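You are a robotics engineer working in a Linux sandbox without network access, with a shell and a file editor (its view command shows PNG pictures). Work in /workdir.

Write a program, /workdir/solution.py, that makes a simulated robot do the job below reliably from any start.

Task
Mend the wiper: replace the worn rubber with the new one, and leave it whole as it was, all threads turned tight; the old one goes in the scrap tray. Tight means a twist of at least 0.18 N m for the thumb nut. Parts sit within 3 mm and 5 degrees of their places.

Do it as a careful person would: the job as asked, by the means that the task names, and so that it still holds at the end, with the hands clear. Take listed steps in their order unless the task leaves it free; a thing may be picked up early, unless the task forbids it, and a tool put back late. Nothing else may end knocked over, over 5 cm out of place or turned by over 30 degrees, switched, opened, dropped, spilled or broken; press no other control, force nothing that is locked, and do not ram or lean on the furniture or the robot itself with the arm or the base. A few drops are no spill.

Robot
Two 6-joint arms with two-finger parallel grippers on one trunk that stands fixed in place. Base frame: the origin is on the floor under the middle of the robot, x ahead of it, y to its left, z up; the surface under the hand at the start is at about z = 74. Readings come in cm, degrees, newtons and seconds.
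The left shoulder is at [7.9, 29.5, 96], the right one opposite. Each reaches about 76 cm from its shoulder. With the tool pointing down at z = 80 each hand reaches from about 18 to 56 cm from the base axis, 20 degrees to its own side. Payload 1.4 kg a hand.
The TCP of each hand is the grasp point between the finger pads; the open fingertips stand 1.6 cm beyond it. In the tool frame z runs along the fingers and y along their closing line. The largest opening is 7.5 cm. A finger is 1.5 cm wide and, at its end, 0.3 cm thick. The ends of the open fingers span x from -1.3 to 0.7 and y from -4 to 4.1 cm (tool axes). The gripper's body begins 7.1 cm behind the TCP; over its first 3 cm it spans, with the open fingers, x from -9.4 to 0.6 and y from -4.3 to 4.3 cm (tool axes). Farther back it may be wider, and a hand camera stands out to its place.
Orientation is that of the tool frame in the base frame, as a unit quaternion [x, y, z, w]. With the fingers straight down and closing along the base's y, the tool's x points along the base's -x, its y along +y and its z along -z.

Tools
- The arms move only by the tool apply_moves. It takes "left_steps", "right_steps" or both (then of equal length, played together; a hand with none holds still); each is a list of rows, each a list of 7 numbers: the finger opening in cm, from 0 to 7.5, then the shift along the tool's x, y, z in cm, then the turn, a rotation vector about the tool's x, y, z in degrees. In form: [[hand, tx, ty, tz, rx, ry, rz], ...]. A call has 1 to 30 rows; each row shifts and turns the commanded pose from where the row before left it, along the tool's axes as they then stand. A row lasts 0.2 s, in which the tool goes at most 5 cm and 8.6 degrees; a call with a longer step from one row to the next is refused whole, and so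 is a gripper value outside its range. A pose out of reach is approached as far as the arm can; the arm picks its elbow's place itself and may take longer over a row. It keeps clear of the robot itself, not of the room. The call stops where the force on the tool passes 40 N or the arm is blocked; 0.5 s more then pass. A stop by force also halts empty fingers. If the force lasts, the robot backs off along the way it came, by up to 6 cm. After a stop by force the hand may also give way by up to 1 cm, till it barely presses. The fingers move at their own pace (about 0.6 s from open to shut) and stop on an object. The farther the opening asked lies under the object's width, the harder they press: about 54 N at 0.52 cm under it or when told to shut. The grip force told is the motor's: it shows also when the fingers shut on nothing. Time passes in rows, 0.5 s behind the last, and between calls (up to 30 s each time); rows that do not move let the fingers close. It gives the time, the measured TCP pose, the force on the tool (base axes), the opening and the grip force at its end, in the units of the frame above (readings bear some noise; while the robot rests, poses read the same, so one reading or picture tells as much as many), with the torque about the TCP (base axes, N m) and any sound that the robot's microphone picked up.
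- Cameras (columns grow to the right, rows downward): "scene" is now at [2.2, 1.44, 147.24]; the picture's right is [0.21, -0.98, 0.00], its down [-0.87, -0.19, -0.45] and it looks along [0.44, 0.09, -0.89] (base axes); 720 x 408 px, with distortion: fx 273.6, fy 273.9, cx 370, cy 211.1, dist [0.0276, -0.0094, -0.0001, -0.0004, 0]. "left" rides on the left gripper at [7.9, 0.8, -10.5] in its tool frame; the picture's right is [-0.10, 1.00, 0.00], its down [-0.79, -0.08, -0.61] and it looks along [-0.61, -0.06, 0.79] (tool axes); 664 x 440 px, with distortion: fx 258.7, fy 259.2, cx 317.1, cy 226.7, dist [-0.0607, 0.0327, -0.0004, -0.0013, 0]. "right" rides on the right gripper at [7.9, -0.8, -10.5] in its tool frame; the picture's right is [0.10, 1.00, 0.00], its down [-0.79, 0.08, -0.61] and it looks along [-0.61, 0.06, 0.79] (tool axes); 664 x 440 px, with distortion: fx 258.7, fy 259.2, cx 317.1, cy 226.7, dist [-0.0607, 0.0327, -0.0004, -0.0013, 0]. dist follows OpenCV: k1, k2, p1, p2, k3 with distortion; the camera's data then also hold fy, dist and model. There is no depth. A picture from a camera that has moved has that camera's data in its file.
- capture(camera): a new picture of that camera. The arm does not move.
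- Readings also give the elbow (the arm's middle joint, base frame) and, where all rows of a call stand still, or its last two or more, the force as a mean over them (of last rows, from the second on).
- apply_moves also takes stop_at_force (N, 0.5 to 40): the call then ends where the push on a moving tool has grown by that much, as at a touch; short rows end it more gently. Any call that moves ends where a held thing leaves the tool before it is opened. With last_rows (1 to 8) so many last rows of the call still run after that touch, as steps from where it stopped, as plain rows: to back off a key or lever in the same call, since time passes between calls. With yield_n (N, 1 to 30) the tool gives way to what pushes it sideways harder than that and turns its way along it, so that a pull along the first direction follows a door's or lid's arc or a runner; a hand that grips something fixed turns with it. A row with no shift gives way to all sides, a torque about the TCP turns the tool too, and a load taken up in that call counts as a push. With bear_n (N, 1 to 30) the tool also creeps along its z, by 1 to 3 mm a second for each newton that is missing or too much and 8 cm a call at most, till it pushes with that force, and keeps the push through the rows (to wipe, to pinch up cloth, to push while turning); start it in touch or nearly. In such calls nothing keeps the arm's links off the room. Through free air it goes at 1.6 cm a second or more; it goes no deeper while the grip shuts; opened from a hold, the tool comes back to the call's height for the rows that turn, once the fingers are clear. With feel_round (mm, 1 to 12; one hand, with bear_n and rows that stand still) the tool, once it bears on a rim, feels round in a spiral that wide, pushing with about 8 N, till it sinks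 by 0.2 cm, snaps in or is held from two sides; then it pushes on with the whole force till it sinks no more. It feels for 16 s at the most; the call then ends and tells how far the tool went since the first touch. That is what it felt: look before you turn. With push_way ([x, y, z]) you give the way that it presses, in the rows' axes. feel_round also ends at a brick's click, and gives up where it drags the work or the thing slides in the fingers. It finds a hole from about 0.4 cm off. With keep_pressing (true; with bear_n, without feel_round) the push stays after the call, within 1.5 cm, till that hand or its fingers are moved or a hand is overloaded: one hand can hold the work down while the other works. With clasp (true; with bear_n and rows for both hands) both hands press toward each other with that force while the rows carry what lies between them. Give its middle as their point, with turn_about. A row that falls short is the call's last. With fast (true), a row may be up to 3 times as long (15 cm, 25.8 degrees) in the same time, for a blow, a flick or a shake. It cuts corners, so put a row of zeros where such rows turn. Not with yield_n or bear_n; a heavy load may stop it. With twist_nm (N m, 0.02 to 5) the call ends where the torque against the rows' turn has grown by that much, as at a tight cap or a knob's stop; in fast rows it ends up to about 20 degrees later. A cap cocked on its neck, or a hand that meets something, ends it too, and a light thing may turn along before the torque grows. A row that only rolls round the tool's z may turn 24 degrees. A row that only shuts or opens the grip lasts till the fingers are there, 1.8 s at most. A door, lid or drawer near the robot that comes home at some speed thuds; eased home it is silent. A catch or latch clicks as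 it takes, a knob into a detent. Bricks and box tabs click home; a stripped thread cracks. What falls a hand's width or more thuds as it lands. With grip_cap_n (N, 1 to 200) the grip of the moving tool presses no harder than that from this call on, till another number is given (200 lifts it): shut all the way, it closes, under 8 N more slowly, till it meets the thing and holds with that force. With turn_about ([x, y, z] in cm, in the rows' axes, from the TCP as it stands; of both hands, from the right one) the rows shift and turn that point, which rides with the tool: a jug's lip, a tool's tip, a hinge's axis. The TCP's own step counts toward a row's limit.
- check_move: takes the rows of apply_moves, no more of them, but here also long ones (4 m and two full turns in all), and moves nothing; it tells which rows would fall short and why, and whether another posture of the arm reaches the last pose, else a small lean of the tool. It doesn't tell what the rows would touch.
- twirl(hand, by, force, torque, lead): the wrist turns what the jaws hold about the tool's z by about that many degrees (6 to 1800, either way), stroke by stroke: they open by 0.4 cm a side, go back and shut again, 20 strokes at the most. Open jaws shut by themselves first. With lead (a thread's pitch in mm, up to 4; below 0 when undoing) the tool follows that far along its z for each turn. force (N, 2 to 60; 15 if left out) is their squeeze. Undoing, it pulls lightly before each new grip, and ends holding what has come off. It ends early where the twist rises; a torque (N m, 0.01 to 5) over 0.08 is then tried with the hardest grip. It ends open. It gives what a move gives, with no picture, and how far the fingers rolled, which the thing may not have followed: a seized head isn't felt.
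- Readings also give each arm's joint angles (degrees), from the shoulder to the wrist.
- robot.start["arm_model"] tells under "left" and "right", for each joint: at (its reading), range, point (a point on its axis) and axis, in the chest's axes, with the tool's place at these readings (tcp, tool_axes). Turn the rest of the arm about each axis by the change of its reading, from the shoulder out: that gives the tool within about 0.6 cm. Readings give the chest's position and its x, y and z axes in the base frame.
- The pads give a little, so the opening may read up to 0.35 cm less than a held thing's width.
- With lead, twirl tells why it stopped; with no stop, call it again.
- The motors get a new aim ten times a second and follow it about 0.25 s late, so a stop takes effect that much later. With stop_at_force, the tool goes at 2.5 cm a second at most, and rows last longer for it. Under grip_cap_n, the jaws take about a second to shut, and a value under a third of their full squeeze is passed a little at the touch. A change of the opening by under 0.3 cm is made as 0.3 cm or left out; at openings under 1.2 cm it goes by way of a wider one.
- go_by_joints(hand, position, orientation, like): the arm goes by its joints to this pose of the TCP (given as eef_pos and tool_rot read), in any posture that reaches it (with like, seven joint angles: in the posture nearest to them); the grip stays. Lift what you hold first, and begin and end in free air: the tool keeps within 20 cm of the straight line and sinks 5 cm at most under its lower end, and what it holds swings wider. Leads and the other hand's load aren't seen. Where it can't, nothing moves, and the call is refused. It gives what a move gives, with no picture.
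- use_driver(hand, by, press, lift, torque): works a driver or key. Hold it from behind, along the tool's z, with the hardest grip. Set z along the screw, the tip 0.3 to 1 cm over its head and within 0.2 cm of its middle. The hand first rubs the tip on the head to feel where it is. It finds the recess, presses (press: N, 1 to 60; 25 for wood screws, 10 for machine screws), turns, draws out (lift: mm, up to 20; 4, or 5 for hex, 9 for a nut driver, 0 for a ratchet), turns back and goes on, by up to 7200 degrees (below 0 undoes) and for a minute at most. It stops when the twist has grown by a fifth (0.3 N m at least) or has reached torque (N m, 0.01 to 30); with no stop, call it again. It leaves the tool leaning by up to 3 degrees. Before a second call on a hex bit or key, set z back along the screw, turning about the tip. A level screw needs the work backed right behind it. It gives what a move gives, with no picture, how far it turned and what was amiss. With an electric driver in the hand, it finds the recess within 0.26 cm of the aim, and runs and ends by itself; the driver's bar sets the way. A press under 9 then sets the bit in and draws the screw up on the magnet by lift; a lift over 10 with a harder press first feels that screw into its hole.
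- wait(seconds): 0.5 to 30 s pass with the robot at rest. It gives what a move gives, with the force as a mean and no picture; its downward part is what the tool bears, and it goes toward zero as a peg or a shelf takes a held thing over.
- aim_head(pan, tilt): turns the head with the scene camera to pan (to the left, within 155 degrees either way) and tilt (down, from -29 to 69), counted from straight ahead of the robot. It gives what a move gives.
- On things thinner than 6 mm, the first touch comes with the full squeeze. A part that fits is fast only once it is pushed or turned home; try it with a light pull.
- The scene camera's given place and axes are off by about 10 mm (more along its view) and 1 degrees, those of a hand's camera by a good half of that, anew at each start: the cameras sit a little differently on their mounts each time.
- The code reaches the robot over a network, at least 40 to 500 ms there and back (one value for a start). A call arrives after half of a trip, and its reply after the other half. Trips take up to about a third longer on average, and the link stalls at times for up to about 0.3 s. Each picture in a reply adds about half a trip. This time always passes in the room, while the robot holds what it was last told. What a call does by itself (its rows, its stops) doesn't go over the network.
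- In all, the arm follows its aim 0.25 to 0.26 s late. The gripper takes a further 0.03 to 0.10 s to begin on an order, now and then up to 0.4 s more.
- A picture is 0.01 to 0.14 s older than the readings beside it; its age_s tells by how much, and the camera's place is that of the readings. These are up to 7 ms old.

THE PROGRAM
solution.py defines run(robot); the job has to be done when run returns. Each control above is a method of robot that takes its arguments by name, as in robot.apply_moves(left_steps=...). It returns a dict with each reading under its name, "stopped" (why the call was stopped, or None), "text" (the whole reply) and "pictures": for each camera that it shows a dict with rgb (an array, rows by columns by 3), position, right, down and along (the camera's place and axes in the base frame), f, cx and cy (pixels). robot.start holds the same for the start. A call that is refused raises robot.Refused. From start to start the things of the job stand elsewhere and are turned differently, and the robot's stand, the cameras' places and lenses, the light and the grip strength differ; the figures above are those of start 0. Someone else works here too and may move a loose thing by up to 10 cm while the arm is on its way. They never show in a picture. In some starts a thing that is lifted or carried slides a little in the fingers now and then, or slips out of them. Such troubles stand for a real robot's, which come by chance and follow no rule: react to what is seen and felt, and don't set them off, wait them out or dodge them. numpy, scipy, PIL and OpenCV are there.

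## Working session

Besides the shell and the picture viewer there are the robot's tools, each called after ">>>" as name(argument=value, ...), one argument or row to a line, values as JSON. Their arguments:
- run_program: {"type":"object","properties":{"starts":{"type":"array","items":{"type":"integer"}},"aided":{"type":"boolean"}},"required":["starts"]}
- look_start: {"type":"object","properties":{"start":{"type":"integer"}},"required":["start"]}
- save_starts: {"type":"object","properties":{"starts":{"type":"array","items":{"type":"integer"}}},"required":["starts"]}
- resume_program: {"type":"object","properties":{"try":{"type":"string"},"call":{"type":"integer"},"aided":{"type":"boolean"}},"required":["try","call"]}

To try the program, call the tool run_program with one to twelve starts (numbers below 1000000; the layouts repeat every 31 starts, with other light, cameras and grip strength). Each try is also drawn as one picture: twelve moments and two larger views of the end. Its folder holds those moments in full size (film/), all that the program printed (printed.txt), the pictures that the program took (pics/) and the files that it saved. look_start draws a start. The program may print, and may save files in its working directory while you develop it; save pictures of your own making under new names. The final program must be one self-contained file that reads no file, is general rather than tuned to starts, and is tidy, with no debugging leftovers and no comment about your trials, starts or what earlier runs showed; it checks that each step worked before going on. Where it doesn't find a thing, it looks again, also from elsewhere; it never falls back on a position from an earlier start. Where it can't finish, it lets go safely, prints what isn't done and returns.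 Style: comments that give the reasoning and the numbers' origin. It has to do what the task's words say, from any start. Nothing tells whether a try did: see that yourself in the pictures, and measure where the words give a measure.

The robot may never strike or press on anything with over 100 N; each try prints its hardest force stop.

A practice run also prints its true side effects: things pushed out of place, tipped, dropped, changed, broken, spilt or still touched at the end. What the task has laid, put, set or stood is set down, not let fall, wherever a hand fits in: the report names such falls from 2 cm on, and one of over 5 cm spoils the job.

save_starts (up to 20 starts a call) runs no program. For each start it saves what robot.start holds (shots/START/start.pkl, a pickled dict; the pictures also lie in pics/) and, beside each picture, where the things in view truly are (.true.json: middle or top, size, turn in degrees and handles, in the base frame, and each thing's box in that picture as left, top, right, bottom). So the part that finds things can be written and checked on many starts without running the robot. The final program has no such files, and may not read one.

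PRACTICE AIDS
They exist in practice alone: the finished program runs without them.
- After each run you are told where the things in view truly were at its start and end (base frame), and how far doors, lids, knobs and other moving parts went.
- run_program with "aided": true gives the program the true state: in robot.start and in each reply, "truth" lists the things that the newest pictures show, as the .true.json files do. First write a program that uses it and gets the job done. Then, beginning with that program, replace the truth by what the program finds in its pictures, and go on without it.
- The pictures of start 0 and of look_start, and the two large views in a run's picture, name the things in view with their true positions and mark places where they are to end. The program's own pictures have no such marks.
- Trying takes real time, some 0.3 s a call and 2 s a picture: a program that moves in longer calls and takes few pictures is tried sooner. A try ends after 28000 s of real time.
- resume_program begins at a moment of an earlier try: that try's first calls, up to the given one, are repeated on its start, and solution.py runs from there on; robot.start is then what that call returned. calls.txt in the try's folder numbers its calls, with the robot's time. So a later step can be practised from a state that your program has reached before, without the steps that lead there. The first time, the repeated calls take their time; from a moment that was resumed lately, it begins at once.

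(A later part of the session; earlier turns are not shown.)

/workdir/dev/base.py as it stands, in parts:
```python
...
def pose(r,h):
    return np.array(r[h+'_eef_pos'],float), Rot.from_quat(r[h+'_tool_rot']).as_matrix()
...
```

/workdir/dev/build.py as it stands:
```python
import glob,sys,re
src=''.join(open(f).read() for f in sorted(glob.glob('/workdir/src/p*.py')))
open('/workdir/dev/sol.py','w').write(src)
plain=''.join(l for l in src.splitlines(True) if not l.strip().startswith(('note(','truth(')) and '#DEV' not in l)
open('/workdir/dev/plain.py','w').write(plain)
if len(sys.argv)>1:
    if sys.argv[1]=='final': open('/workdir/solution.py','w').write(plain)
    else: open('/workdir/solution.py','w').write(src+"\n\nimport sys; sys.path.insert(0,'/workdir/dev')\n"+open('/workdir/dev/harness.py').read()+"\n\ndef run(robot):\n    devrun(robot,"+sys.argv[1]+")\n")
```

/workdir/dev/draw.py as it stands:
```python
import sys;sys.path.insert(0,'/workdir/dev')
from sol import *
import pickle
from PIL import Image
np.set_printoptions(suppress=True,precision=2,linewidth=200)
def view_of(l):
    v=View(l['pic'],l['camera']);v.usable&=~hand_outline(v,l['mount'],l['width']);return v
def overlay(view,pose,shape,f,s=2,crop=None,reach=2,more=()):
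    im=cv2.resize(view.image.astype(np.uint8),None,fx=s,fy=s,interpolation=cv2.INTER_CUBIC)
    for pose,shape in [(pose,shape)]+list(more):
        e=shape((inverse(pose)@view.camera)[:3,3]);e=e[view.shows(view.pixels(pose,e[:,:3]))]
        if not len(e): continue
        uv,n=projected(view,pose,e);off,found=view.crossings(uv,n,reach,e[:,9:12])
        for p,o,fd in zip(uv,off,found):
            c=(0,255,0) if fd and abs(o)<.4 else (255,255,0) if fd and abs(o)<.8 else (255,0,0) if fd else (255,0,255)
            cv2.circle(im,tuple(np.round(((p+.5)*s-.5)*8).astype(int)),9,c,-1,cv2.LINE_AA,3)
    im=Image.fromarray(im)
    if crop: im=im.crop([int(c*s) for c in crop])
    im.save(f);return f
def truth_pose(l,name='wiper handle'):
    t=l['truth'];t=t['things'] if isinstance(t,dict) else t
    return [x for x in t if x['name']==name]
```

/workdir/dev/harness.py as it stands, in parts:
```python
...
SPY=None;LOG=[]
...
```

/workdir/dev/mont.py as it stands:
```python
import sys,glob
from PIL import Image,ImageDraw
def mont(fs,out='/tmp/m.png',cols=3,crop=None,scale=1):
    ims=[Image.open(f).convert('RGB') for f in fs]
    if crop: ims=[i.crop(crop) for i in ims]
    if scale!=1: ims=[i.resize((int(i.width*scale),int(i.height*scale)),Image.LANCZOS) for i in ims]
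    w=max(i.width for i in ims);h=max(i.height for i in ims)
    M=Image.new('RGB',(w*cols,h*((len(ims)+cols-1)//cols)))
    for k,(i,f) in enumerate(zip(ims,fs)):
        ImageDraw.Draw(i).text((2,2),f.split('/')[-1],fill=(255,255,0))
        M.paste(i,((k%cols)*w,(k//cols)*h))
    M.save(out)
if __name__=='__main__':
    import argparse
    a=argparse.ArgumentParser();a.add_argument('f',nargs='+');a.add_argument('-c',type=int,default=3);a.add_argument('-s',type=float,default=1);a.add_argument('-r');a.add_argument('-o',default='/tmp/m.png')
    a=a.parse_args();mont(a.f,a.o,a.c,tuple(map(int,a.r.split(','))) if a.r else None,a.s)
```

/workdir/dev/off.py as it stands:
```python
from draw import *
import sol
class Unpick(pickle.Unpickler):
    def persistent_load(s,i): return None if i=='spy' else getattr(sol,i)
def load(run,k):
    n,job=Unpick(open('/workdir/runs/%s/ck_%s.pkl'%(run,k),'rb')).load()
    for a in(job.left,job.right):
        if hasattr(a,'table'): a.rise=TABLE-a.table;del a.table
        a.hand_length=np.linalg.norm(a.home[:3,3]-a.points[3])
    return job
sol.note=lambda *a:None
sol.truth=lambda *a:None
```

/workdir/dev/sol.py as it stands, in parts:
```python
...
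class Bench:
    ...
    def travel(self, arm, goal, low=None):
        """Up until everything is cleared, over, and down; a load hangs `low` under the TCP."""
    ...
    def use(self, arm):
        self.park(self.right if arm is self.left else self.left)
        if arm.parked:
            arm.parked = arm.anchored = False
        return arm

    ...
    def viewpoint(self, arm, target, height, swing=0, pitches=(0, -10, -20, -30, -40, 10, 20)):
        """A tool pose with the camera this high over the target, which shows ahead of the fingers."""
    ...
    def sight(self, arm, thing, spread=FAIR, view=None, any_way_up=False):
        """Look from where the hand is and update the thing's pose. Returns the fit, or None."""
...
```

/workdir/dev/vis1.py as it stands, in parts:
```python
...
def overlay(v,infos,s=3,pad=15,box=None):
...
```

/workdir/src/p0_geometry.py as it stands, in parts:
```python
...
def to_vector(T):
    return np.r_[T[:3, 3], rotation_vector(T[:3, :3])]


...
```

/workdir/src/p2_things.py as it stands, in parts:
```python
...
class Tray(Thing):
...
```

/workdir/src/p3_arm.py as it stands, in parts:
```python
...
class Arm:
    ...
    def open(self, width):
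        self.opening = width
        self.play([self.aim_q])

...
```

```bash
cd /workdir; cp dev/final_069.py solution.py; sed -n '/== 6/,/== 7/p' runs/070_start3020/notes.txt | cut -c1-200; for r in 067_start2040 067_start2038; do echo; sed -n '/== 6/,/== 7/p' runs/$r/notes.txt | grep -E "tray|put|T;|load" | cut -c1-200; done; ls runs/067_start2040 | tr '\n' ' '
```

```text
301|554 == 6 put the worn rubber in the scrap tray
303|556 sight scrap tray [-0.43 -0.6  -0.3  -0.11  0.11 -1.56] 0.95 54
305|560 sight wiper [ 0.02  0.01 -0.17  0.08 -0.06  0.59] 0.92 95
307|562 sight wiper [-0.12  0.14  0.04 -0.11  0.02 -0.31] 0.97 99
309|565 sight wiper [ 0.05 -0.12  0.01  0.07 -0.01 -0.16] 0.97 99
316|576 took wiper 4.2 [ 0.02  0.04 -0.06  0.3  -0.02 -0.23]
318|579 load worn rubber [-0.06  0.02  0.02  0.24 -0.2   0.13] 1.00 57
322|586 load worn rubber [-0.01  0.02  0.05  0.18 -0.1   0.08] 0.62 35
322|586 sight scrap tray [-0.08 -0.23  0.15  0.15  0.04 -0.1 ] 0.90 27
326|590 load worn rubber [-0.   -0.   -0.01  0.37  0.21 -0.12] 0.84 47
327|592 put worn rubber [ 0.14  0.21  0.87  0.45 -0.26 -0.11]
332|598 sight worn rubber [-2.54  0.95  0.67  0.78  1.84 -1.03] 0.55 47
333|598 sight scrap tray [ 2.48 -0.92 -0.12  0.2   0.24 -0.48] 0.77 79
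333|598 in tray [16.32  2.65  2.48]
   T; wiper [37.9, -1.0, 75.8] y-90 t0; worn  [50.4, 25.5, 75.8] y-19 t5; scrap [52.9, 24.5, 75.1] y-109 t0
333|598 TROUBLE Stuck('the worn rubber does not lie in the tray') scrap_worn_rubber:1865
336|603 sight worn rubber [ 2.47 -0.66  0.01  3.95  2.57  0.95] 0.63 67
337|603 sight scrap tray [ 0.09  0.18 -0.09 -0.19 -0.12  0.51] 0.79 88
337|603 in tray [13.68  2.55  3.43]
   T; wiper [37.9, -1.0, 75.8] y-90 t0; worn  [50.4, 25.5, 75.8] y-19 t5; scrap [52.9, 24.5, 75.1] y-109 t0
337|603 stage [ -0.28  -0.95   2.48   0.   170.     0.  ]
339|613 sight worn rubber [-0.05 -0.18  0.23  0.82 -0.05 -0.47] 0.66 57
341|622 sight worn rubber [-0.03 -0.05 -0.03 -0.69  0.24  0.04] 0.68 59
345|636 took worn rubber 4.2 [ 0.11  0.05  0.21 -0.08 -0.35  0.21]
347|638 load worn rubber [-0.05  0.12  0.05 -0.49  0.13  0.25] 0.57 43
351|643 load worn rubber [ 0.   -0.   -0.01  0.06 -0.15 -0.01] 0.74 56
351|643 sight scrap tray [-0.04  0.02  0.14 -0.   -0.16  0.03] 0.97 30
355|647 load worn rubber [ 0.03 -0.   -0.01  0.19 -0.16 -0.08] 0.66 50
356|649 put worn rubber [-0.18  0.03 -0.    0.29  0.54 -0.2 ]
361|655 sight worn rubber [ 0.33 -0.3  -0.35 -0.66 -1.74 -0.76] 0.62 54
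362|655 sight scrap tray [ 0.2  -0.22 -0.01  0.05 -0.14 -0.57] 0.97 69
362|655 in tray [11.11  2.39  1.53]
   T; wiper [37.9, -1.0, 75.8] y-90 t0; worn  [52.7, 24.4, 74.8] y-20 t0; scrap [52.9, 24.5, 75.1] y-109 t0
362|655 == 7 fit the new rubber

308|646 == 6 put the worn rubber in the scrap tray
310|650 sight scrap tray [ 2.45 -0.95 -1.03 -0.24  0.47 -1.78] 0.80 93
321|672 load worn rubber [-0.39  0.01  0.08 -0.13  1.78 -0.14] 0.64 61
325|680 load worn rubber [-0.13 -0.    0.04 -0.31  0.31  0.  ] 0.63 60
325|680 sight scrap tray [-3.81 -0.06  0.81  0.18 -0.31  0.43] 1.00 26
329|686 load worn rubber [-1.02  0.01 -0.32 -1.33  0.36 -0.09] 0.47 46
330|689 put worn rubber [ 0.27 -0.07  1.25  0.27 -0.5  -0.18]
340|707 sight scrap tray [ 4.01  0.01 -0.67  0.81  0.06  1.42] 0.83 110
340|707 in tray [13.93  3.34  2.33]
   T; wiper [35.8, 0.1, 75.8] y-93 t0; worn  [61.8, 14.7, 75.8] y11 t5; scrap [64.4, 15.1, 75.1] y-79 t0
340|707 TROUBLE Stuck('the worn rubber does not lie in the tray') scrap_worn_rubber:1850
344|714 sight scrap tray [-0.2   0.13  0.05 -0.35 -0.82 -0.87] 0.74 84
344|714 in tray [14.33  3.2   4.83]
   T; wiper [35.8, 0.1, 75.8] y-93 t0; worn  [61.8, 14.7, 75.8] y11 t5; scrap [64.4, 15.1, 75.1] y-79 t0
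354|746 load worn rubber [ 0.01  0.1  -0.01  0.15  0.85  0.22] 0.51 49
358|752 load worn rubber [-0.03  0.1   0.02 -0.11  0.84  0.04] 0.60 58
358|752 sight scrap tray [ 0.13  0.71  0.34 -0.41  0.83  0.31] 0.75 53
362|759 load worn rubber [-0.19  0.02  0.05 -0.11  0.17  0.41] 0.66 63
363|762 put worn rubber [-0.49 -0.    0.07  0.02  1.05  0.17]
369|769 sight scrap tray [ 0.3  -0.23  0.06  0.07 -0.57  0.65] 0.89 110
369|769 in tray [11.18  2.74  1.72]
   T; wiper [35.8, 0.1, 75.8] y-93 t0; worn  [65.0, 15.4, 74.8] y11 t0; scrap [64.5, 15.1, 75.1] y-78 t0

279|486 == 6 put the worn rubber in the scrap tray
281|489 sight scrap tray [-0.    0.81 -0.62  0.14 -0.11 -0.38] 0.89 93
297|511 load worn rubber [-0.04  0.03 -0.03 -0.83  0.01  0.3 ] 0.90 76
301|517 load worn rubber [-0.03  0.01  0.04  0.24  0.17 -0.02] 0.77 64
301|517 sight scrap tray [-0.16  0.25  0.41 -0.2   0.29 -0.05] 1.00 30
305|520 load worn rubber [ 0.09  0.04  0.16 -0.04 -1.94  0.42] 0.55 45
306|522 put worn rubber [-0.24  0.03 -0.24  0.07  0.45 -0.08]
312|527 sight scrap tray [ 0.06  0.9   0.14 -0.06 -0.06 -2.04] 0.95 69
312|527 in tray [11.61  4.01  1.36]
   T; wiper [37.7, 0.6, 75.8] y-89 t0; worn  [58.2, 24.3, 74.8] y20 t0; scrap [58.4, 25.3, 75.1] y-75 t0
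calls.txt ck_0.pkl ck_1.pkl ck_10.pkl ck_11.pkl ck_12.pkl ck_13.pkl ck_14.pkl ck_2.pkl ck_3.pkl ck_4.pkl ck_5.pkl ck_6.pkl ck_7.pkl ck_8.pkl ck_9.pkl film.png notes.txt printed.txt solution.py 
```

```bash
cd /workdir; for r in runs/06[567]_* runs/070_*; do echo "$(basename $r) $(sed -n '/== 6/,/== 7/p' $r/notes.txt | grep -E "sight scrap" | head -3 | sed -E 's/.*tray \[ *([^ ]+) +([^ ]+) +([^ ]+) .*\] (.*)/(\1 \2 \3) \4/' | tr '\n' '|') $(grep -m1 'in tray' $r/notes.txt | sed 's/.*tray//')"; done
```

```text
065_start1022 (-0.43 1.07 -0.26) 0.97 62|(0.02 -0.14 0.12) 1.00 27|(-0.17 -0.21 -0.04) 0.99 68|  [11.47  2.47  1.29]
065_start1023 (0.93 0.48 -0.29) 0.98 59|(-0.16 0.13 0.09) 0.96 25|(-0. -0.13 0.01) 0.98 63|  [11.46  2.61  1.32]
065_start1024 (0.93 1.25 -0.25) 0.98 63|(-0.2 -0.23 0.04) 1.00 27|(0.18 -0.01 0.14) 0.97 74|  [11.32  2.31  1.3 ]
065_start1025 (0.22 -0.57 -0.2) 0.94 65|(-0.15 -0.16 0.09) 1.00 30|(0.02 -0.15 -0.01) 0.94 68|  [11.09  2.42  1.47]
065_start1026 (-0.29 -0.46 -0.34) 0.95 60|(0. 0.1 0.07) 1.00 24|(0. -0.03 0.05) 0.96 64|  [11.22  2.32  1.47]
065_start1027 (1.21 -0.64 -0.49) 0.92 69|(-0.27 0.02 0.15) 1.00 29|(0.12 0.04 0.) 0.97 61|  [11.26  2.28  1.39]
065_start1028 (1.27 0.65 -0.4) 0.98 59|(0.19 -0.04 0.03) 1.00 28|(0.08 0.03 0.05) 0.96 68|  [11.13  2.37  1.5 ]
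065_start1030 (0.6 -0.18 -0.19) 0.96 66|(-0.01 0.08 0.14) 1.00 28|(-0.04 -0.03 -0.07) 0.98 64|  [11.33  2.3   1.33]
065_start1031 (0.72 1.23 -0.16) 0.98 59|(-0.04 -0.18 -0.05) 1.00 26|(-0.19 -0.08 0.17) 0.97 70|  [11.61  2.37  1.27]
065_start1032 (1.43 -0.07 -0.47) 0.96 86|(-0.03 0.11 0.19) 0.97 29|(0.14 -0.24 -0.14) 0.94 84|  [11.28  2.38  1.56]
065_start1033 (0.25 0.53 -0.18) 0.94 66|(-0.02 0.1 0.02) 1.00 29|(0.15 -0.13 0.05) 0.96 65|  [11.06  2.37  1.33]
065_start1034 (0.58 -0.09 -0.44) 0.97 65|(0.15 -0.14 0.11) 1.00 30|(-0.06 -0.25 0.07) 0.98 65|  [11.28  2.45  1.28]
066_start10 (-0.13 0.03 -0.24) 0.95 62|(0.22 -0.09 0.04) 1.00 28|(0. -0.29 0.03) 0.97 61|  [11.09  2.48  1.41]
066_start1035 (-0.47 -0.94 -0.19) 0.97 67|(-0.13 0.13 0.09) 1.00 29|(0.1 -0.09 0.04) 0.99 69|  [11.15  2.36  1.45]
066_start1037 (0.58 0.67 -0.12) 0.98 57|(0.07 -0.18 0.01) 1.00 29|(-0.07 -0.02 -0.02) 0.98 81|  [11.03  2.34  1.44]
066_start1038 (1.02 1.49 -0.35) 0.91 63|(0. 0.1 0.09) 1.00 29|(0.13 -0.1 0.07) 0.98 65|  [11.01  2.32  1.39]
066_start1039 (-0.52 0.43 -0.42) 0.96 65|(-0.01 0.19 0.07) 1.00 27|(-0.06 -0.15 0.07) 0.94 68|  [11.32  2.53  1.34]
066_start1040 (-0.78 1.84 -0.21) 0.97 60|(-0.18 0.14 0.1) 1.00 29|(0.13 -0.12 0.04) 0.98 64|  [11.08  2.39  1.27]
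066_start13 (3.04 -1.1 -0.22) 0.98 57|(0.16 -0.01 0.05) 0.97 31|(0.16 -0.01 -0.03) 0.97 72|  [11.06  2.28  1.7 ]
066_start19 (-0.06 0.07 -0.25) 0.98 57|(-0.05 -0.14 0.14) 1.00 27|(0.03 0.03 0.21) 0.98 61|  [11.39  2.47  1.43]
066_start21 (0.14 0.39 -0.27) 0.98 65|(0.12 -0.24 0.1) 1.00 27|(-0.18 0.03 -0.06) 0.97 69|  [11.24  2.37  1.3 ]
066_start26 (0.14 1.09 -0.23) 0.97 66|(-0.08 -0.18 0.12) 1.00 31|(0.07 -0.06 -0.05) 0.99 66|  [11.11  2.46  1.34]
066_start27 (0.13 0.97 -0.72) 0.97 66|(0.03 -0.13 0.13) 1.00 31|(0.12 -0.18 0.06) 0.99 68|  [11.37  2.35  1.3 ]
066_start6 (2.04 0.15 -0.41) 0.91 100|(-0.17 0.15 0.33) 1.00 28|(0.25 0.2 -0.07) 0.91 88|  [11.19  2.35  1.48]
067_start2033 (0.42 0.07 -0.31) 0.99 67|(-0.03 -0.05 0.02) 1.00 30|(0.1 0.07 0.07) 0.92 71|  [11.2   2.47  1.28]
067_start2034 (-0.6 0.64 -0.23) 1.00 55|(-0.07 -0.2 0.14) 1.00 24|(-0.22 0.05 0.) 0.98 64|  [11.29  2.43  1.32]
067_start2035 (1.7 -0.04 -0.29) 0.99 66|(-0.01 -0.12 0.08) 1.00 29|(0.13 -0.13 -0.03) 0.99 68|  [11.14  2.51  1.37]
067_start2036 (0.71 0.1 -0.24) 0.99 66|(0.07 -0.17 -0.01) 1.00 28|(-0.02 -0.01 0.02) 0.94 68|  [11.31  2.34  1.28]
067_start2037 (-0.25 -0.3 -0.27) 1.00 59|(-0.29 0.14 0.04) 1.00 27|(-0.08 -0.06 0.08) 0.97 69|  [11.43  2.48  1.3 ]
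067_start2038 (-0. 0.81 -0.62) 0.89 93|(-0.16 0.25 0.41) 1.00 30|(0.06 0.9 0.14) 0.95 69|  [11.61  4.01  1.36]
067_start2039 (0.17 0.67 -0.2) 1.00 58|(-0.07 -0.19 0.03) 1.00 28|(0.09 0.02 0.05) 0.99 72|  [11.11  2.34  1.22]
067_start2040 (2.45 -0.95 -1.03) 0.80 93|(-3.81 -0.06 0.81) 1.00 26|(4.01 0.01 -0.67) 0.83 110|  [13.93  3.34  2.33]
067_start2041 (-0.47 0.92 -0.24) 0.97 63|(-0.09 -0.12 0.09) 1.00 29|(-0.02 -0.14 -0.04) 0.98 65|  [11.05  2.35  1.3 ]
067_start2042 (0.25 0.16 -0.65) 0.97 59|(0. 0. 0.) 0.00 0|(0.02 -0.17 -0.01) 0.96 53|  [26.23 37.09  2.06]
067_start2043 (-1.03 -0.27 -0.49) 1.00 58|(-0.26 0.19 0.12) 1.00 28|(-0.03 -0.09 -0.04) 0.99 68|  [11.35  2.4   1.34]
067_start2044  
070_start3007 (0.18 0.43 -0.34) 0.98 57|(-0. 0.11 0.1) 1.00 25|(-0.04 -0.04 0.03) 0.98 65|  [11.22  2.3   1.5 ]
070_start3020 (-0.43 -0.6 -0.3) 0.95 54|(-0.08 -0.23 0.15) 0.90 27|(2.48 -0.92 -0.12) 0.77 79|  [16.32  2.65  2.48]
070_start3034 (-0.13 1.26 -0.58) 0.97 66|(0.11 -0.15 0.06) 0.97 30|(0.21 -0.18 0.03) 0.99 66|  [11.02  2.51  1.31]
```

```bash
cd /workdir; ls -la runs/*/log.pkl 2>/dev/null | awk '{print $5,$9}' | tail -20; grep -n "== 6\|== 7" runs/070_start3020/notes.txt runs/067_start2040/notes.txt runs/067_start2038/notes.txt; ls /tmp | head -20
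```

```text
22844827 runs/043_start29/log.pkl
19329616 runs/044_start29/log.pkl
16695779 runs/045_start29/log.pkl
14936730 runs/046_start29/log.pkl
22846434 runs/047_start29/log.pkl
2636165 runs/048_start29/log.pkl
2636165 runs/049_start29/log.pkl
2636165 runs/050_start29/log.pkl
33411236 runs/053_start5/log.pkl
5 runs/056_start19/log.pkl
32529261 runs/057_start21/log.pkl
22856033 runs/059_start6/log.pkl
12310098 runs/064_start1022/log.pkl
24618678 runs/067_start2044/log.pkl
7034276 runs/068_start1037/log.pkl
10551401 runs/068_start13/log.pkl
7034134 runs/068_start2044/log.pkl
10551401 runs/068_start21/log.pkl
9671835 runs/068_start29/log.pkl
7034421 runs/068_start30/log.pkl
runs/070_start3020/notes.txt:113:301|554 == 6 put the worn rubber in the scrap tray
runs/070_start3020/notes.txt:146:362|655 == 7 fit the new rubber
runs/067_start2040/notes.txt:144:308|646 == 6 put the worn rubber in the scrap tray
runs/067_start2040/notes.txt:179:369|769 == 7 fit the new rubber
runs/067_start2038/notes.txt:105:279|486 == 6 put the worn rubber in the scrap tray
runs/067_start2038/notes.txt:120:312|527 == 7 fit the new rubber
10_180.png
10_222.png
10_235.png
10_239.png
10_263.png
26_170.png
26_212.png
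26_214.png
26_216.png
26_223.png
26_225.png
26_227.png
26_229.png
26_271.png
a.png
a.py
b.png
b_a.txt
b_b.txt
b_c.txt
```

```bash
cd /workdir; cat > dev/exp_tray.py <<'E'
arm=job.left;p0=job.tray.pose.copy()
for h,sw in ((21,0),(28,0),(21,60),(21,-60),(28,40),(28,-40)):
    job.tray.pose=p0;T=job.viewpoint(arm,job.tray.middle,h,sw)
    if T is None: print(h,sw,'none');continue
    job.travel(job.use(arm),T);f=job.sight(arm,job.tray)
    print(SPY.n,h,sw,f and ('%.2f %d'%(f.share,f.count),to_vector(f.pose),np.sqrt(np.diag(f.covariance))))
E
python3 dev/build.py "last=1,after='exp_tray.py'"
```

```text
(no output)
```

>>> run_program(
  starts=[3020,2040,2038],
  aided=true,
)

```text
start 3020: the program ran to its end; ended at 54 s after 34 calls; force stops 0; side effects: none; picture: runs/071_start3020/film.png
truly, at the start (base frame, cm): wiper handle middle [53.2, -5.6, 75.8], turned -59.0 degrees; new rubber middle [55.9, -23.7, 75.0], turned -177.0 degrees; clamp bar middle [50.6, -7.1, 76.0], turned -59.0 degrees; thumb nut middle [47.5, -1.9, 77.2], turned -59.0 degrees; thumb nut middle [53.6, -12.2, 77.2], turned -59.0 degrees; worn rubber middle [49.8, -7.6, 75.0], turned -59.0 degrees; scrap top [52.9, 24.5, 74.4], turned -109.0 degrees; spare rubber board middle [54.5, -27.5, 74.3], turned -90.0 degrees; scrap tray middle [52.9, 24.5, 75.1], turned -109.0 degrees
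truly, at the end (base frame, cm): wiper handle middle [53.2, -5.6, 75.8], turned -59.0 degrees; new rubber middle [55.9, -23.7, 75.0], turned -177.0 degrees; clamp bar middle [50.6, -7.1, 76.0], turned -59.0 degrees; thumb nut middle [47.5, -1.9, 77.2], turned -59.0 degrees; thumb nut middle [53.6, -12.2, 77.2], turned -59.0 degrees; worn rubber middle [49.8, -7.6, 75.0], turned -59.0 degrees; scrap top [52.9, 24.5, 74.4], turned -109.0 degrees; scrap tray middle [52.9, 24.5, 75.1], turned -109.0 degrees; spare rubber board middle [54.5, -27.5, 74.3], turned -90.0 degrees; wiper leaflet middle [78.5, -2.5, 87.3], turned -90.0 degrees
24 21 0 ('0.81 85', array([ 53.08,  24.59,  73.87,   1.05,   1.35, -22.52]), array([0.02, 0.03, 0.08, 0.82, 0.33, 0.18]))
26 28 0 ('0.78 103', array([ 53.14,  24.88,  73.92,   1.12,   1.28, -22.36]), array([0.04, 0.05, 0.11, 0.82, 0.42, 0.21]))
28 21 60 ('0.85 105', array([ 52.44,  25.02,  73.6 ,   1.07,   0.39, -22.62]), array([0.05, 0.02, 0.04, 0.64, 0.51, 0.16]))
30 21 -60 ('0.96 91', array([ 53.03,  24.21,  74.04,   0.72,  -0.05, -22.58]), array([0.02, 0.02, 0.05, 0.77, 0.4 , 0.14]))
32 28 40 ('0.90 115', array([ 53.15,  25.44,  73.9 ,   0.28,   0.32, -22.76]), array([0.02, 0.06, 0.11, 0.77, 0.52, 0.29]))
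34 28 -40 ('0.86 80', array([ 52.88,  25.05,  73.91,   0.27,   0.66, -22.09]), array([0.02, 0.03, 0.1 , 0.86, 0.53, 0.18]))

start 2040: the program ran to its end; ended at 56 s after 30 calls; force stops 0; side effects: none; picture: runs/071_start2040/film.png
truly, at the start (base frame, cm): wiper handle middle [50.2, -9.3, 75.8], turned -124.0 degrees; new rubber middle [53.0, -34.7, 75.0], turned 60.0 degrees; clamp bar middle [47.7, -7.6, 76.0], turned -124.0 degrees; thumb nut middle [51.0, -2.6, 77.2], turned -124.0 degrees; thumb nut middle [44.3, -12.6, 77.2], turned -124.0 degrees; worn rubber middle [46.9, -7.1, 75.0], turned -124.0 degrees; scrap top [63.5, 15.1, 74.4], turned -79.0 degrees; scrap tray middle [63.5, 15.1, 75.1], turned -79.0 degrees; spare rubber board middle [60.2, -39.9, 74.3], turned -109.0 degrees
truly, at the end (base frame, cm): wiper handle middle [50.2, -9.3, 75.8], turned -124.0 degrees; new rubber middle [53.0, -34.7, 75.0], turned 60.0 degrees; clamp bar middle [47.7, -7.6, 76.0], turned -124.0 degrees; thumb nut middle [51.0, -2.6, 77.2], turned -124.0 degrees; thumb nut middle [44.3, -12.6, 77.2], turned -124.0 degrees; worn rubber middle [46.9, -7.1, 75.0], turned -124.0 degrees; scrap top [63.5, 15.1, 74.4], turned -79.0 degrees; scrap tray middle [63.5, 15.1, 75.1], turned -79.0 degrees; spare rubber board middle [60.2, -39.9, 74.3], turned -109.0 degrees
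24 21 0 ('0.81 96', array([  65.11,   14.98,   73.13,   -1.28,   -0.35, -166.9 ]), array([0.05, 0.05, 0.1 , 0.77, 0.33, 0.24]))
26 28 0 ('0.84 103', array([  65.62,   15.18,   73.06,   -1.2 ,   -0.33, -167.04]), array([0.08, 0.06, 0.14, 0.82, 0.4 , 0.26]))
21 60 none
21 -60 none
28 28 40 ('0.92 122', array([  64.26,   15.92,   74.19,    0.97,   -0.46, -166.93]), array([0.18, 0.06, 0.15, 0.67, 0.35, 0.27]))
30 28 -40 ('0.89 118', array([  63.8 ,   15.4 ,   72.94,   -1.3 ,    1.28, -165.9 ]), array([0.04, 0.12, 0.11, 0.64, 0.52, 0.57]))

start 2038: the program ran to its end; ended at 49 s after 34 calls; force stops 0; side effects: none; picture: runs/071_start2038/film.png
truly, at the start (base frame, cm): wiper handle middle [46.6, 0.1, 75.8], turned -38.0 degrees; new rubber middle [56.9, -23.9, 75.0], turned 1.0 degrees; clamp bar middle [44.7, -2.3, 76.0], turned -38.0 degrees; thumb nut middle [40.0, 1.5, 77.2], turned -38.0 degrees; thumb nut middle [49.4, -6.0, 77.2], turned -38.0 degrees; worn rubber middle [44.1, -3.0, 75.0], turned -38.0 degrees; scrap top [58.6, 24.4, 74.4], turned -72.0 degrees; spare rubber board middle [58.3, -24.4, 74.3], turned -74.0 degrees; scrap tray middle [58.6, 24.4, 75.1], turned -72.0 degrees
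truly, at the end (base frame, cm): wiper handle middle [46.6, 0.1, 75.8], turned -38.0 degrees; new rubber middle [56.9, -23.9, 75.0], turned 1.0 degrees; clamp bar middle [44.7, -2.3, 76.0], turned -38.0 degrees; thumb nut middle [40.0, 1.5, 77.2], turned -38.0 degrees; thumb nut middle [49.4, -6.0, 77.2], turned -38.0 degrees; worn rubber middle [44.1, -3.0, 75.0], turned -38.0 degrees; scrap top [58.6, 24.4, 74.4], turned -72.0 degrees; scrap tray middle [58.6, 24.4, 75.1], turned -72.0 degrees; spare rubber board middle [58.3, -24.4, 74.3], turned -74.0 degrees
24 21 0 ('0.77 85', array([  60.  ,   23.81,   75.07,    4.97,    0.6 , -163.  ]), array([0.06, 0.05, 0.12, 0.8 , 0.47, 0.24]))
26 28 0 ('0.77 89', array([  60.31,   23.8 ,   75.06,    3.29,    0.09, -163.34]), array([0.05, 0.04, 0.16, 0.87, 0.66, 0.27]))
28 21 60 ('0.76 84', array([  60.77,   24.07,   74.23,    2.73,   -0.13, -162.53]), array([0.06, 0.06, 0.14, 0.86, 0.51, 0.26]))
30 21 -60 ('0.81 105', array([  59.92,   24.46,   74.81,    5.85,    1.39, -162.93]), array([0.06, 0.05, 0.04, 0.46, 0.53, 0.4 ]))
32 28 40 ('0.86 113', array([  60.31,   23.24,   75.17,    3.62,   -0.  , -162.58]), array([0.1 , 0.04, 0.13, 0.76, 0.42, 0.26]))
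34 28 -40 ('0.88 106', array([  60.29,   24.62,   75.09,    6.2 ,    2.59, -162.71]), array([0.03, 0.09, 0.11, 0.66, 0.57, 0.43]))
```

```bash
cd /workdir/dev; cat > /tmp/x7.py <<'E'
import sys; sys.path.insert(0,'/workdir/dev')
from off import *
from mont import mont
fs=[]
for r,ns in(('071_start3020',(24,26)),('071_start2040',(24,28)),('071_start2038',(24,30))):
    for l in pickle.load(open('/workdir/runs/%s/log.pkl'%r,'rb')):
        if l['n'] in ns: fs.append(overlay(view_of(l),l['sights'][0]['fit'][0],Tray().shape,'/tmp/o%s_%d.png'%(r[-4:],l['n']),s=1))
mont(fs,cols=2)
E
python3 /tmp/x7.py
```

```text
(no output)
```

View /tmp/m.png

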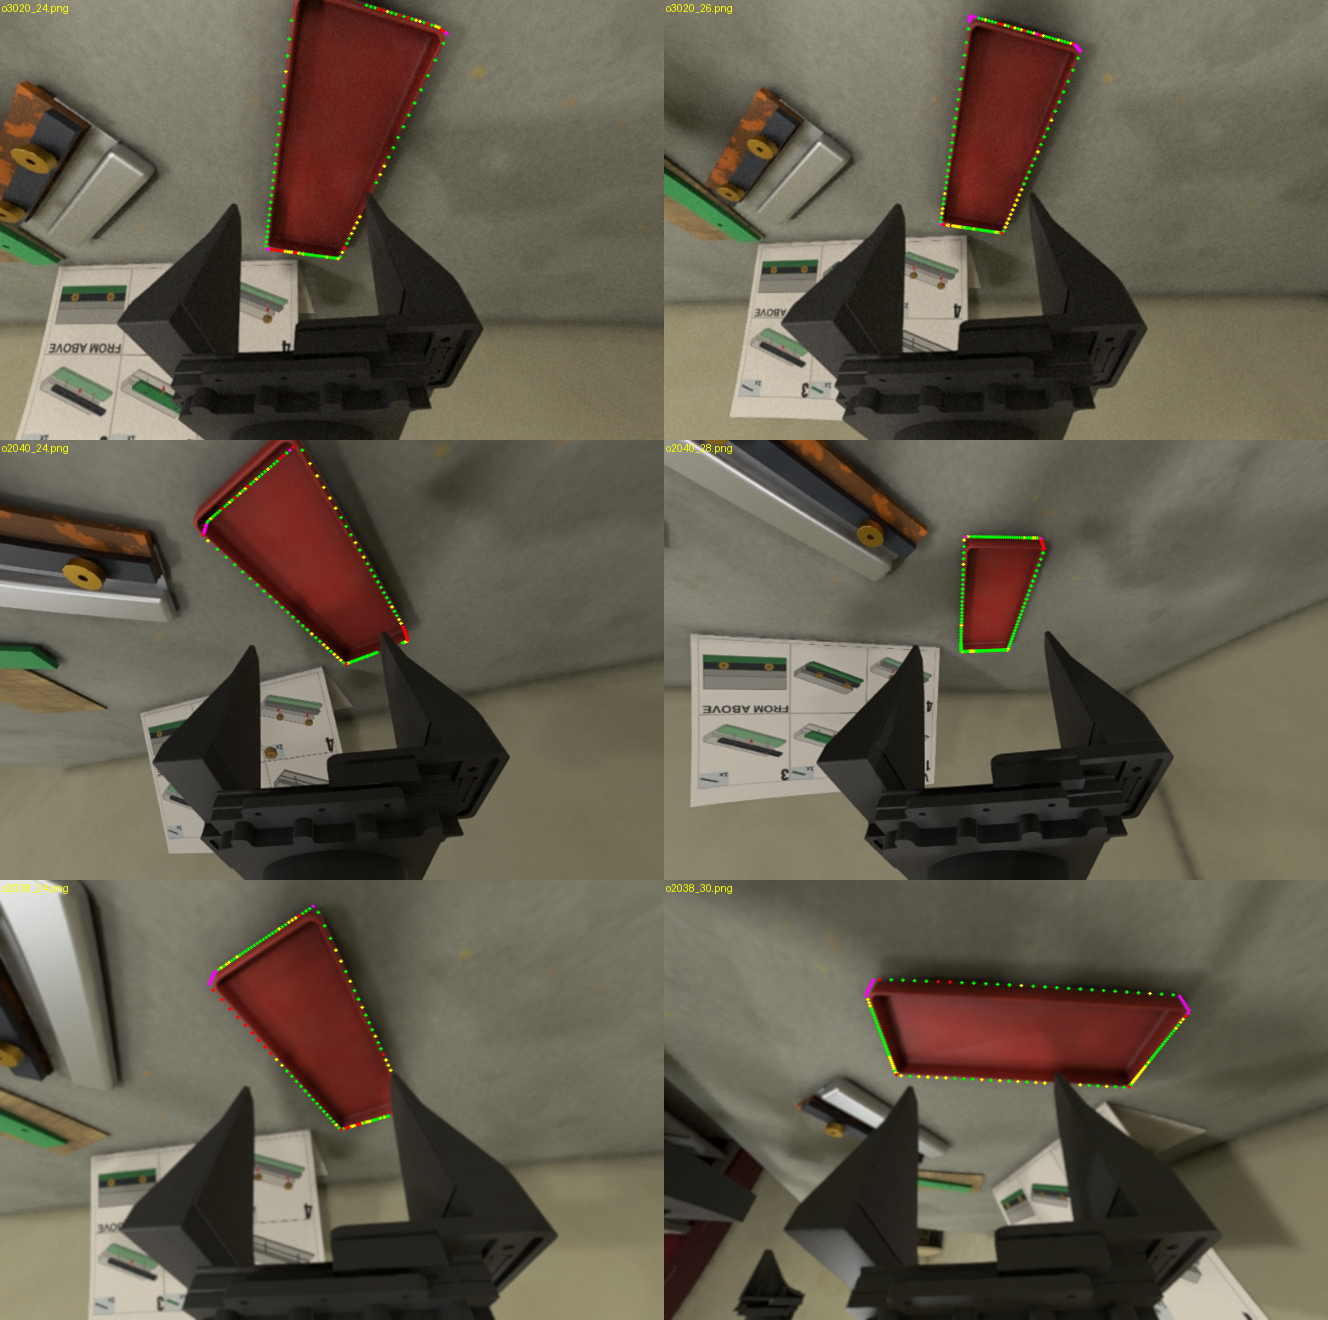

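```bash
cd /workdir; for r in 069_start3034 070_start3034; do echo $r; grep go_by runs/$r/calls.txt | awk '{printf "%s@%s ",$1,$2}'; echo; done; grep "== " runs/070_start3034/notes.txt | cut -c1-60; head -3 runs/069_start3034/calls.txt; cat runs/069_start3034/printed.txt
```

```text
069_start3034
1@0.8 4@4.1 9@12.4 38@57.1 131@235.8 282@493.1 299@517.4 377@636.4 424@707.0 532@899.3 660@1117.8 676@1140.2 
070_start3034
1@0.8 4@4.1 9@12.6 38@55.8 136@242.8 288@502.4 383@649.5 444@740.7 555@938.1 674@1146.3 695@1173.1 
0|0 == 0 find the things
8|9 == 1 look at the wiper
20|26 == 2 bring the wiper near
36|51 == 3 take off the right nut
134|239 == 4 take off the left nut
231|422 == 5 take off the clamp bar
258|458 == 6 put the worn rubber in the scrap tray
286|496 == 7 fit the new rubber
381|645 == 8 fit the clamp bar
442|736 == 9 screw on the right nut
553|934 == 10 screw on the left nut
672|1142 == 11 make sure that the right nut is tight
693|1169 == 12 make sure that the left nut is tight
713|1196 == 13 put the wiper back in its place
727|1219 == end 14
1 0.8 s go_by_joints
2 2.9 s apply_moves
3 3.0 s capture
The right nut is tight: the hand reads 0.39 N m.
The left nut is tight: the hand reads 0.36 N m.
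The wiper is mended, and the worn rubber lies in the scrap tray.
```

```bash
cd /workdir; sed -n 280,312p runs/069_start3034/calls.txt | tr '\n' ';'; echo; sed -n '/== 7/,/== 8/p' runs/070_start3034/notes.txt | head -32 | cut -c1-170
```

```text
280 489.1 s capture;281 492.2 s apply_moves;282 493.1 s go_by_joints;283 496.8 s apply_moves;284 496.9 s capture;285 499.9 s apply_moves;286 500.1 s capture;287 503.1 s apply_moves;288 503.2 s capture;289 505.6 s apply_moves;290 505.9 s capture;291 508.1 s apply_moves;292 509.5 s apply_moves;293 510.7 s apply_moves;294 513.2 s apply_moves;295 513.3 s capture;296 514.3 s apply_moves;297 516.2 s apply_moves;298 516.3 s capture;299 517.4 s go_by_joints;300 519.1 s apply_moves;301 522.5 s apply_moves;302 524.8 s apply_moves;303 524.9 s capture;304 526.4 s apply_moves;305 527.3 s apply_moves;306 528.3 s apply_moves;307 530.2 s apply_moves;308 533.0 s apply_moves;309 533.2 s capture;310 536.1 s apply_moves;311 536.2 s capture;312 538.3 s apply_moves;
286|496 == 7 fit the new rubber
290|506 sight wiper [ 1.82  0.07 -0.15  0.13 -0.23 -0.13] 0.88 89
292|510 sight new rubber [ 1.54  0.06  0.32 -0.06  0.43  0.27] 0.98 89
292|510 stage [ -0.    -0.95   2.2    0.   180.     0.  ]
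294|512 sight new rubber [-0.04  0.1   0.1  -0.12  0.05  0.05] 1.00 87
296|515 sight new rubber [-0.03  0.03  0.04 -0.07 -0.   -0.06] 0.99 85
300|521 sight new rubber [ 0.01 -0.11 -0.02  0.01  0.02 -0.15] 1.00 67
300|521 touch [-0.11  0.01 -0.02 -0.09 -0.31 -0.08]
301|523 took new rubber 4.22 [ 0.1  -0.    0.01  0.12  0.34  0.09]
303|525 load new rubber [ 0.01 -0.04 -0.03  0.15  0.15  0.08] 0.95 56
307|532 load new rubber [-0.01 -0.   -0.01  0.14  0.14  0.  ] 0.84 49
308|534 put new rubber [-0.39  0.01 -0.17  0.05  1.36  0.28]
313|542 sight new rubber [-0.06 -0.03 -0.18  0.01  0.18  0.29] 0.75 84
315|546 sight new rubber [-0.   -0.13  0.01 -0.2  -0.08 -0.32] 1.00 87
317|549 sight new rubber [ 0.07  0.05  0.05 -0.04 -0.01  0.33] 0.99 85
321|554 sight new rubber [-0.04 -0.05 -0.04 -0.03 -0.2  -0.15] 0.94 63
321|554 touch [-0.07 -0.13 -0.04 -0.44 -0.71 -0.2 ]
322|556 took new rubber 4.22 [0.03 0.12 0.04 0.44 0.81 0.15]
324|558 load new rubber [ 0.    0.01 -0.02  0.03 -0.12 -0.02] 0.91 53
329|565 load new rubber [-0.    0.01  0.01  0.12  0.25 -0.03] 0.91 53
329|565 sight wiper [ 0.12 -0.15  0.05  0.33  0.03 -0.65] 0.72 34
334|579 peck [0.55 0.  ] 0.10 4 [-0.05  0.02  0.1   0.63 -0.17  0.  ]
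339|583 load new rubber [-0.03  0.   -0.01  0.26 -0.12  0.05] 0.91 53
339|583 sight wiper [-0.04  0.    0.05 -0.24  0.07 -0.07] 0.79 41
346|596 peck [0. 0.] -0.01 6 [-0.01  0.   -0.01  0.18 -0.56  0.32]
356|610 peck [-0.05  0.04] -0.05 9 [-0.05 -0.01 -0.05  0.09 -0.29  0.06]
366|624 peck [ 0.01 -0.09] -0.02 9 [-0.07 -0.01 -0.02 -0.2  -0.36 -0.22]
376|638 peck [0.07 0.09] -0.66 9 [-0.01 -0.08 -0.66  0.2  -1.16  0.09]
377|641 seated [-0.04  0.16  0.13 -0.05 -0.17  0.19]
381|645 sight wiper [ 0.06 -0.02 -0.03  0.42  0.14 -0.04] 0.91 91
   T; wiper [37.2, -0.1, 75.8] y-89 t0; new r [33.3, -0.1, 75.0] y-89 t0
381|645 == 8 fit the clamp bar
```

```bash
cd /workdir; cat > solution.py <<'E'
def run(robot):
    print(robot.start["stopped"]); print("\n".join(l for l in robot.start["text"].split("\n") if not l.startswith(("left","chest","head")))[:900])
E
```

```text
(no output)
```

>>> resume_program(
  try="069_start3034",
  call=294,
)

```text
start 3034: the program ran to its end; ended at 513 s after 0 calls; force stops 0; side effects: sq board is still touched; picture: runs/072_start3034/film.png
truly, at the start (base frame, cm): wiper handle middle [52.1, 6.4, 75.8], turned -67.0 degrees; new rubber middle [48.9, -16.9, 75.0], turned 30.0 degrees; clamp bar middle [49.3, 5.3, 76.0], turned -67.0 degrees; thumb nut middle [47.0, 10.8, 77.2], turned -67.0 degrees; thumb nut middle [51.7, -0.3, 77.2], turned -67.0 degrees; worn rubber middle [48.4, 4.9, 75.0], turned -67.0 degrees; scrap top [57.0, 25.7, 74.4], turned -90.0 degrees; scrap tray middle [57.0, 25.7, 75.1], turned -90.0 degrees; spare rubber board middle [58.0, -22.9, 74.3], turned -93.0 degrees
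truly, at the end (base frame, cm): wiper handle middle [37.2, -0.3, 75.8], turned -90.0 degrees; new rubber middle [48.9, -16.9, 75.0], turned 30.0 degrees; clamp bar middle [35.7, 26.0, 74.5], turned -91.0 degrees; thumb nut middle [29.8, 16.3, 74.7], turned -98.0 degrees; thumb nut middle [27.5, -17.3, 74.7], turned -126.0 degrees; worn rubber middle [56.8, 25.9, 74.8], turned 0.0 degrees; scrap top [57.0, 25.7, 74.4], turned -90.0 degrees; spare rubber board middle [58.0, -22.9, 74.3], turned -93.0 degrees; scrap tray middle [57.0, 25.7, 75.1], turned -90.0 degrees; wiper leaflet middle [83.5, 2.5, 87.3], turned -90.0 degrees
None
time_s: 513.2
right_eef_pos: [49.17, -17.01, 76.31]
right_tool_rot: [-0.282, 0.959, -0.012, -0.022]
right_force: [-4.0, -1.7, 1.8]
right_moment: [-0.01, -0.06, -0.02]
right_gripper_width: 6.46
right_finger_force: 0.0
right_joint angles: [18.6, 65.9, 0.0, 53.3, 63.4, 91.3, -14.2]
right_elbow: [30.71, -21.71, 106.8]
right joints allow a turn about the tool's z of: [130.0, -100.0]
```

```bash
cd /workdir; cp dev/final_069.py solution.py
```

```text
(no output)
```

```bash
cd /workdir; cat > solution.py <<'E'
def run(robot):
    print(robot.start["stopped"]); print("\n".join(l for l in robot.start["text"].split("\n") if not l.startswith(("left","chest","head")))[:900])
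    robot.capture(camera="right")
E
```

```text
(no output)
```

>>> resume_program(
  try="069_start3034",
  call=296,
)

```text
start 3034: the program ran to its end; ended at 515 s after 1 calls; force stops 1, the hardest at 40 N; side effects: none; picture: runs/073_start3034/film.png
truly, at the start (base frame, cm): wiper handle middle [52.1, 6.4, 75.8], turned -67.0 degrees; new rubber middle [48.9, -16.9, 75.0], turned 30.0 degrees; clamp bar middle [49.3, 5.3, 76.0], turned -67.0 degrees; thumb nut middle [47.0, 10.8, 77.2], turned -67.0 degrees; thumb nut middle [51.7, -0.3, 77.2], turned -67.0 degrees; worn rubber middle [48.4, 4.9, 75.0], turned -67.0 degrees; scrap top [57.0, 25.7, 74.4], turned -90.0 degrees; scrap tray middle [57.0, 25.7, 75.1], turned -90.0 degrees; spare rubber board middle [58.0, -22.9, 74.3], turned -93.0 degrees
truly, at the end (base frame, cm): wiper handle middle [37.2, -0.3, 75.8], turned -90.0 degrees; new rubber middle [49.0, -17.0, 75.1], turned 30.0 degrees; clamp bar middle [35.7, 26.0, 74.5], turned -91.0 degrees; thumb nut middle [29.8, 16.3, 74.7], turned -98.0 degrees; thumb nut middle [27.5, -17.3, 74.7], turned -126.0 degrees; worn rubber middle [56.8, 25.9, 74.8], turned 0.0 degrees; scrap top [57.0, 25.7, 74.4], turned -90.0 degrees; spare rubber board middle [58.0, -22.9, 74.3], turned -93.0 degrees; scrap tray middle [57.0, 25.7, 75.1], turned -90.0 degrees; wiper leaflet middle [83.5, 2.5, 87.3], turned -90.0 degrees
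stopped in row 1 (right hand): the force on the tool passed its limit at 40 N (the readings are from after the stop); the commanded pose is now the measured one
time_s: 514.3
right_eef_pos: [49.21, -17.01, 76.38]
right_tool_rot: [-0.282, 0.959, -0.012, -0.021]
right_force: [-0.1, 0.2, -1.3]
right_mean force: [-3.81, -1.19, 2.49]
right_moment: [-0.01, 0.03, 0.02]
right_gripper_width: 4.22
right_finger_force: 58.3
right_joint angles: [18.6, 65.8, 0.0, 53.3, 63.4, 91.2, -14.2]
right_elbow: [30.71, -21.71, 106.79]
right joints allow a turn about the tool's z of: [130.0, -100.0]
stops so far: 1, the hardest at 40 N
stopped in row 1 (right hand): the force on the tool passed its limit at 40 N (the readings are from after the stop); the commanded pose is now the measured one
```

```bash
cd /workdir; cp dev/final_069.py solution.py; ls runs/073*/pics | tail -4
```

```text
342_right.json
342_right.png
```

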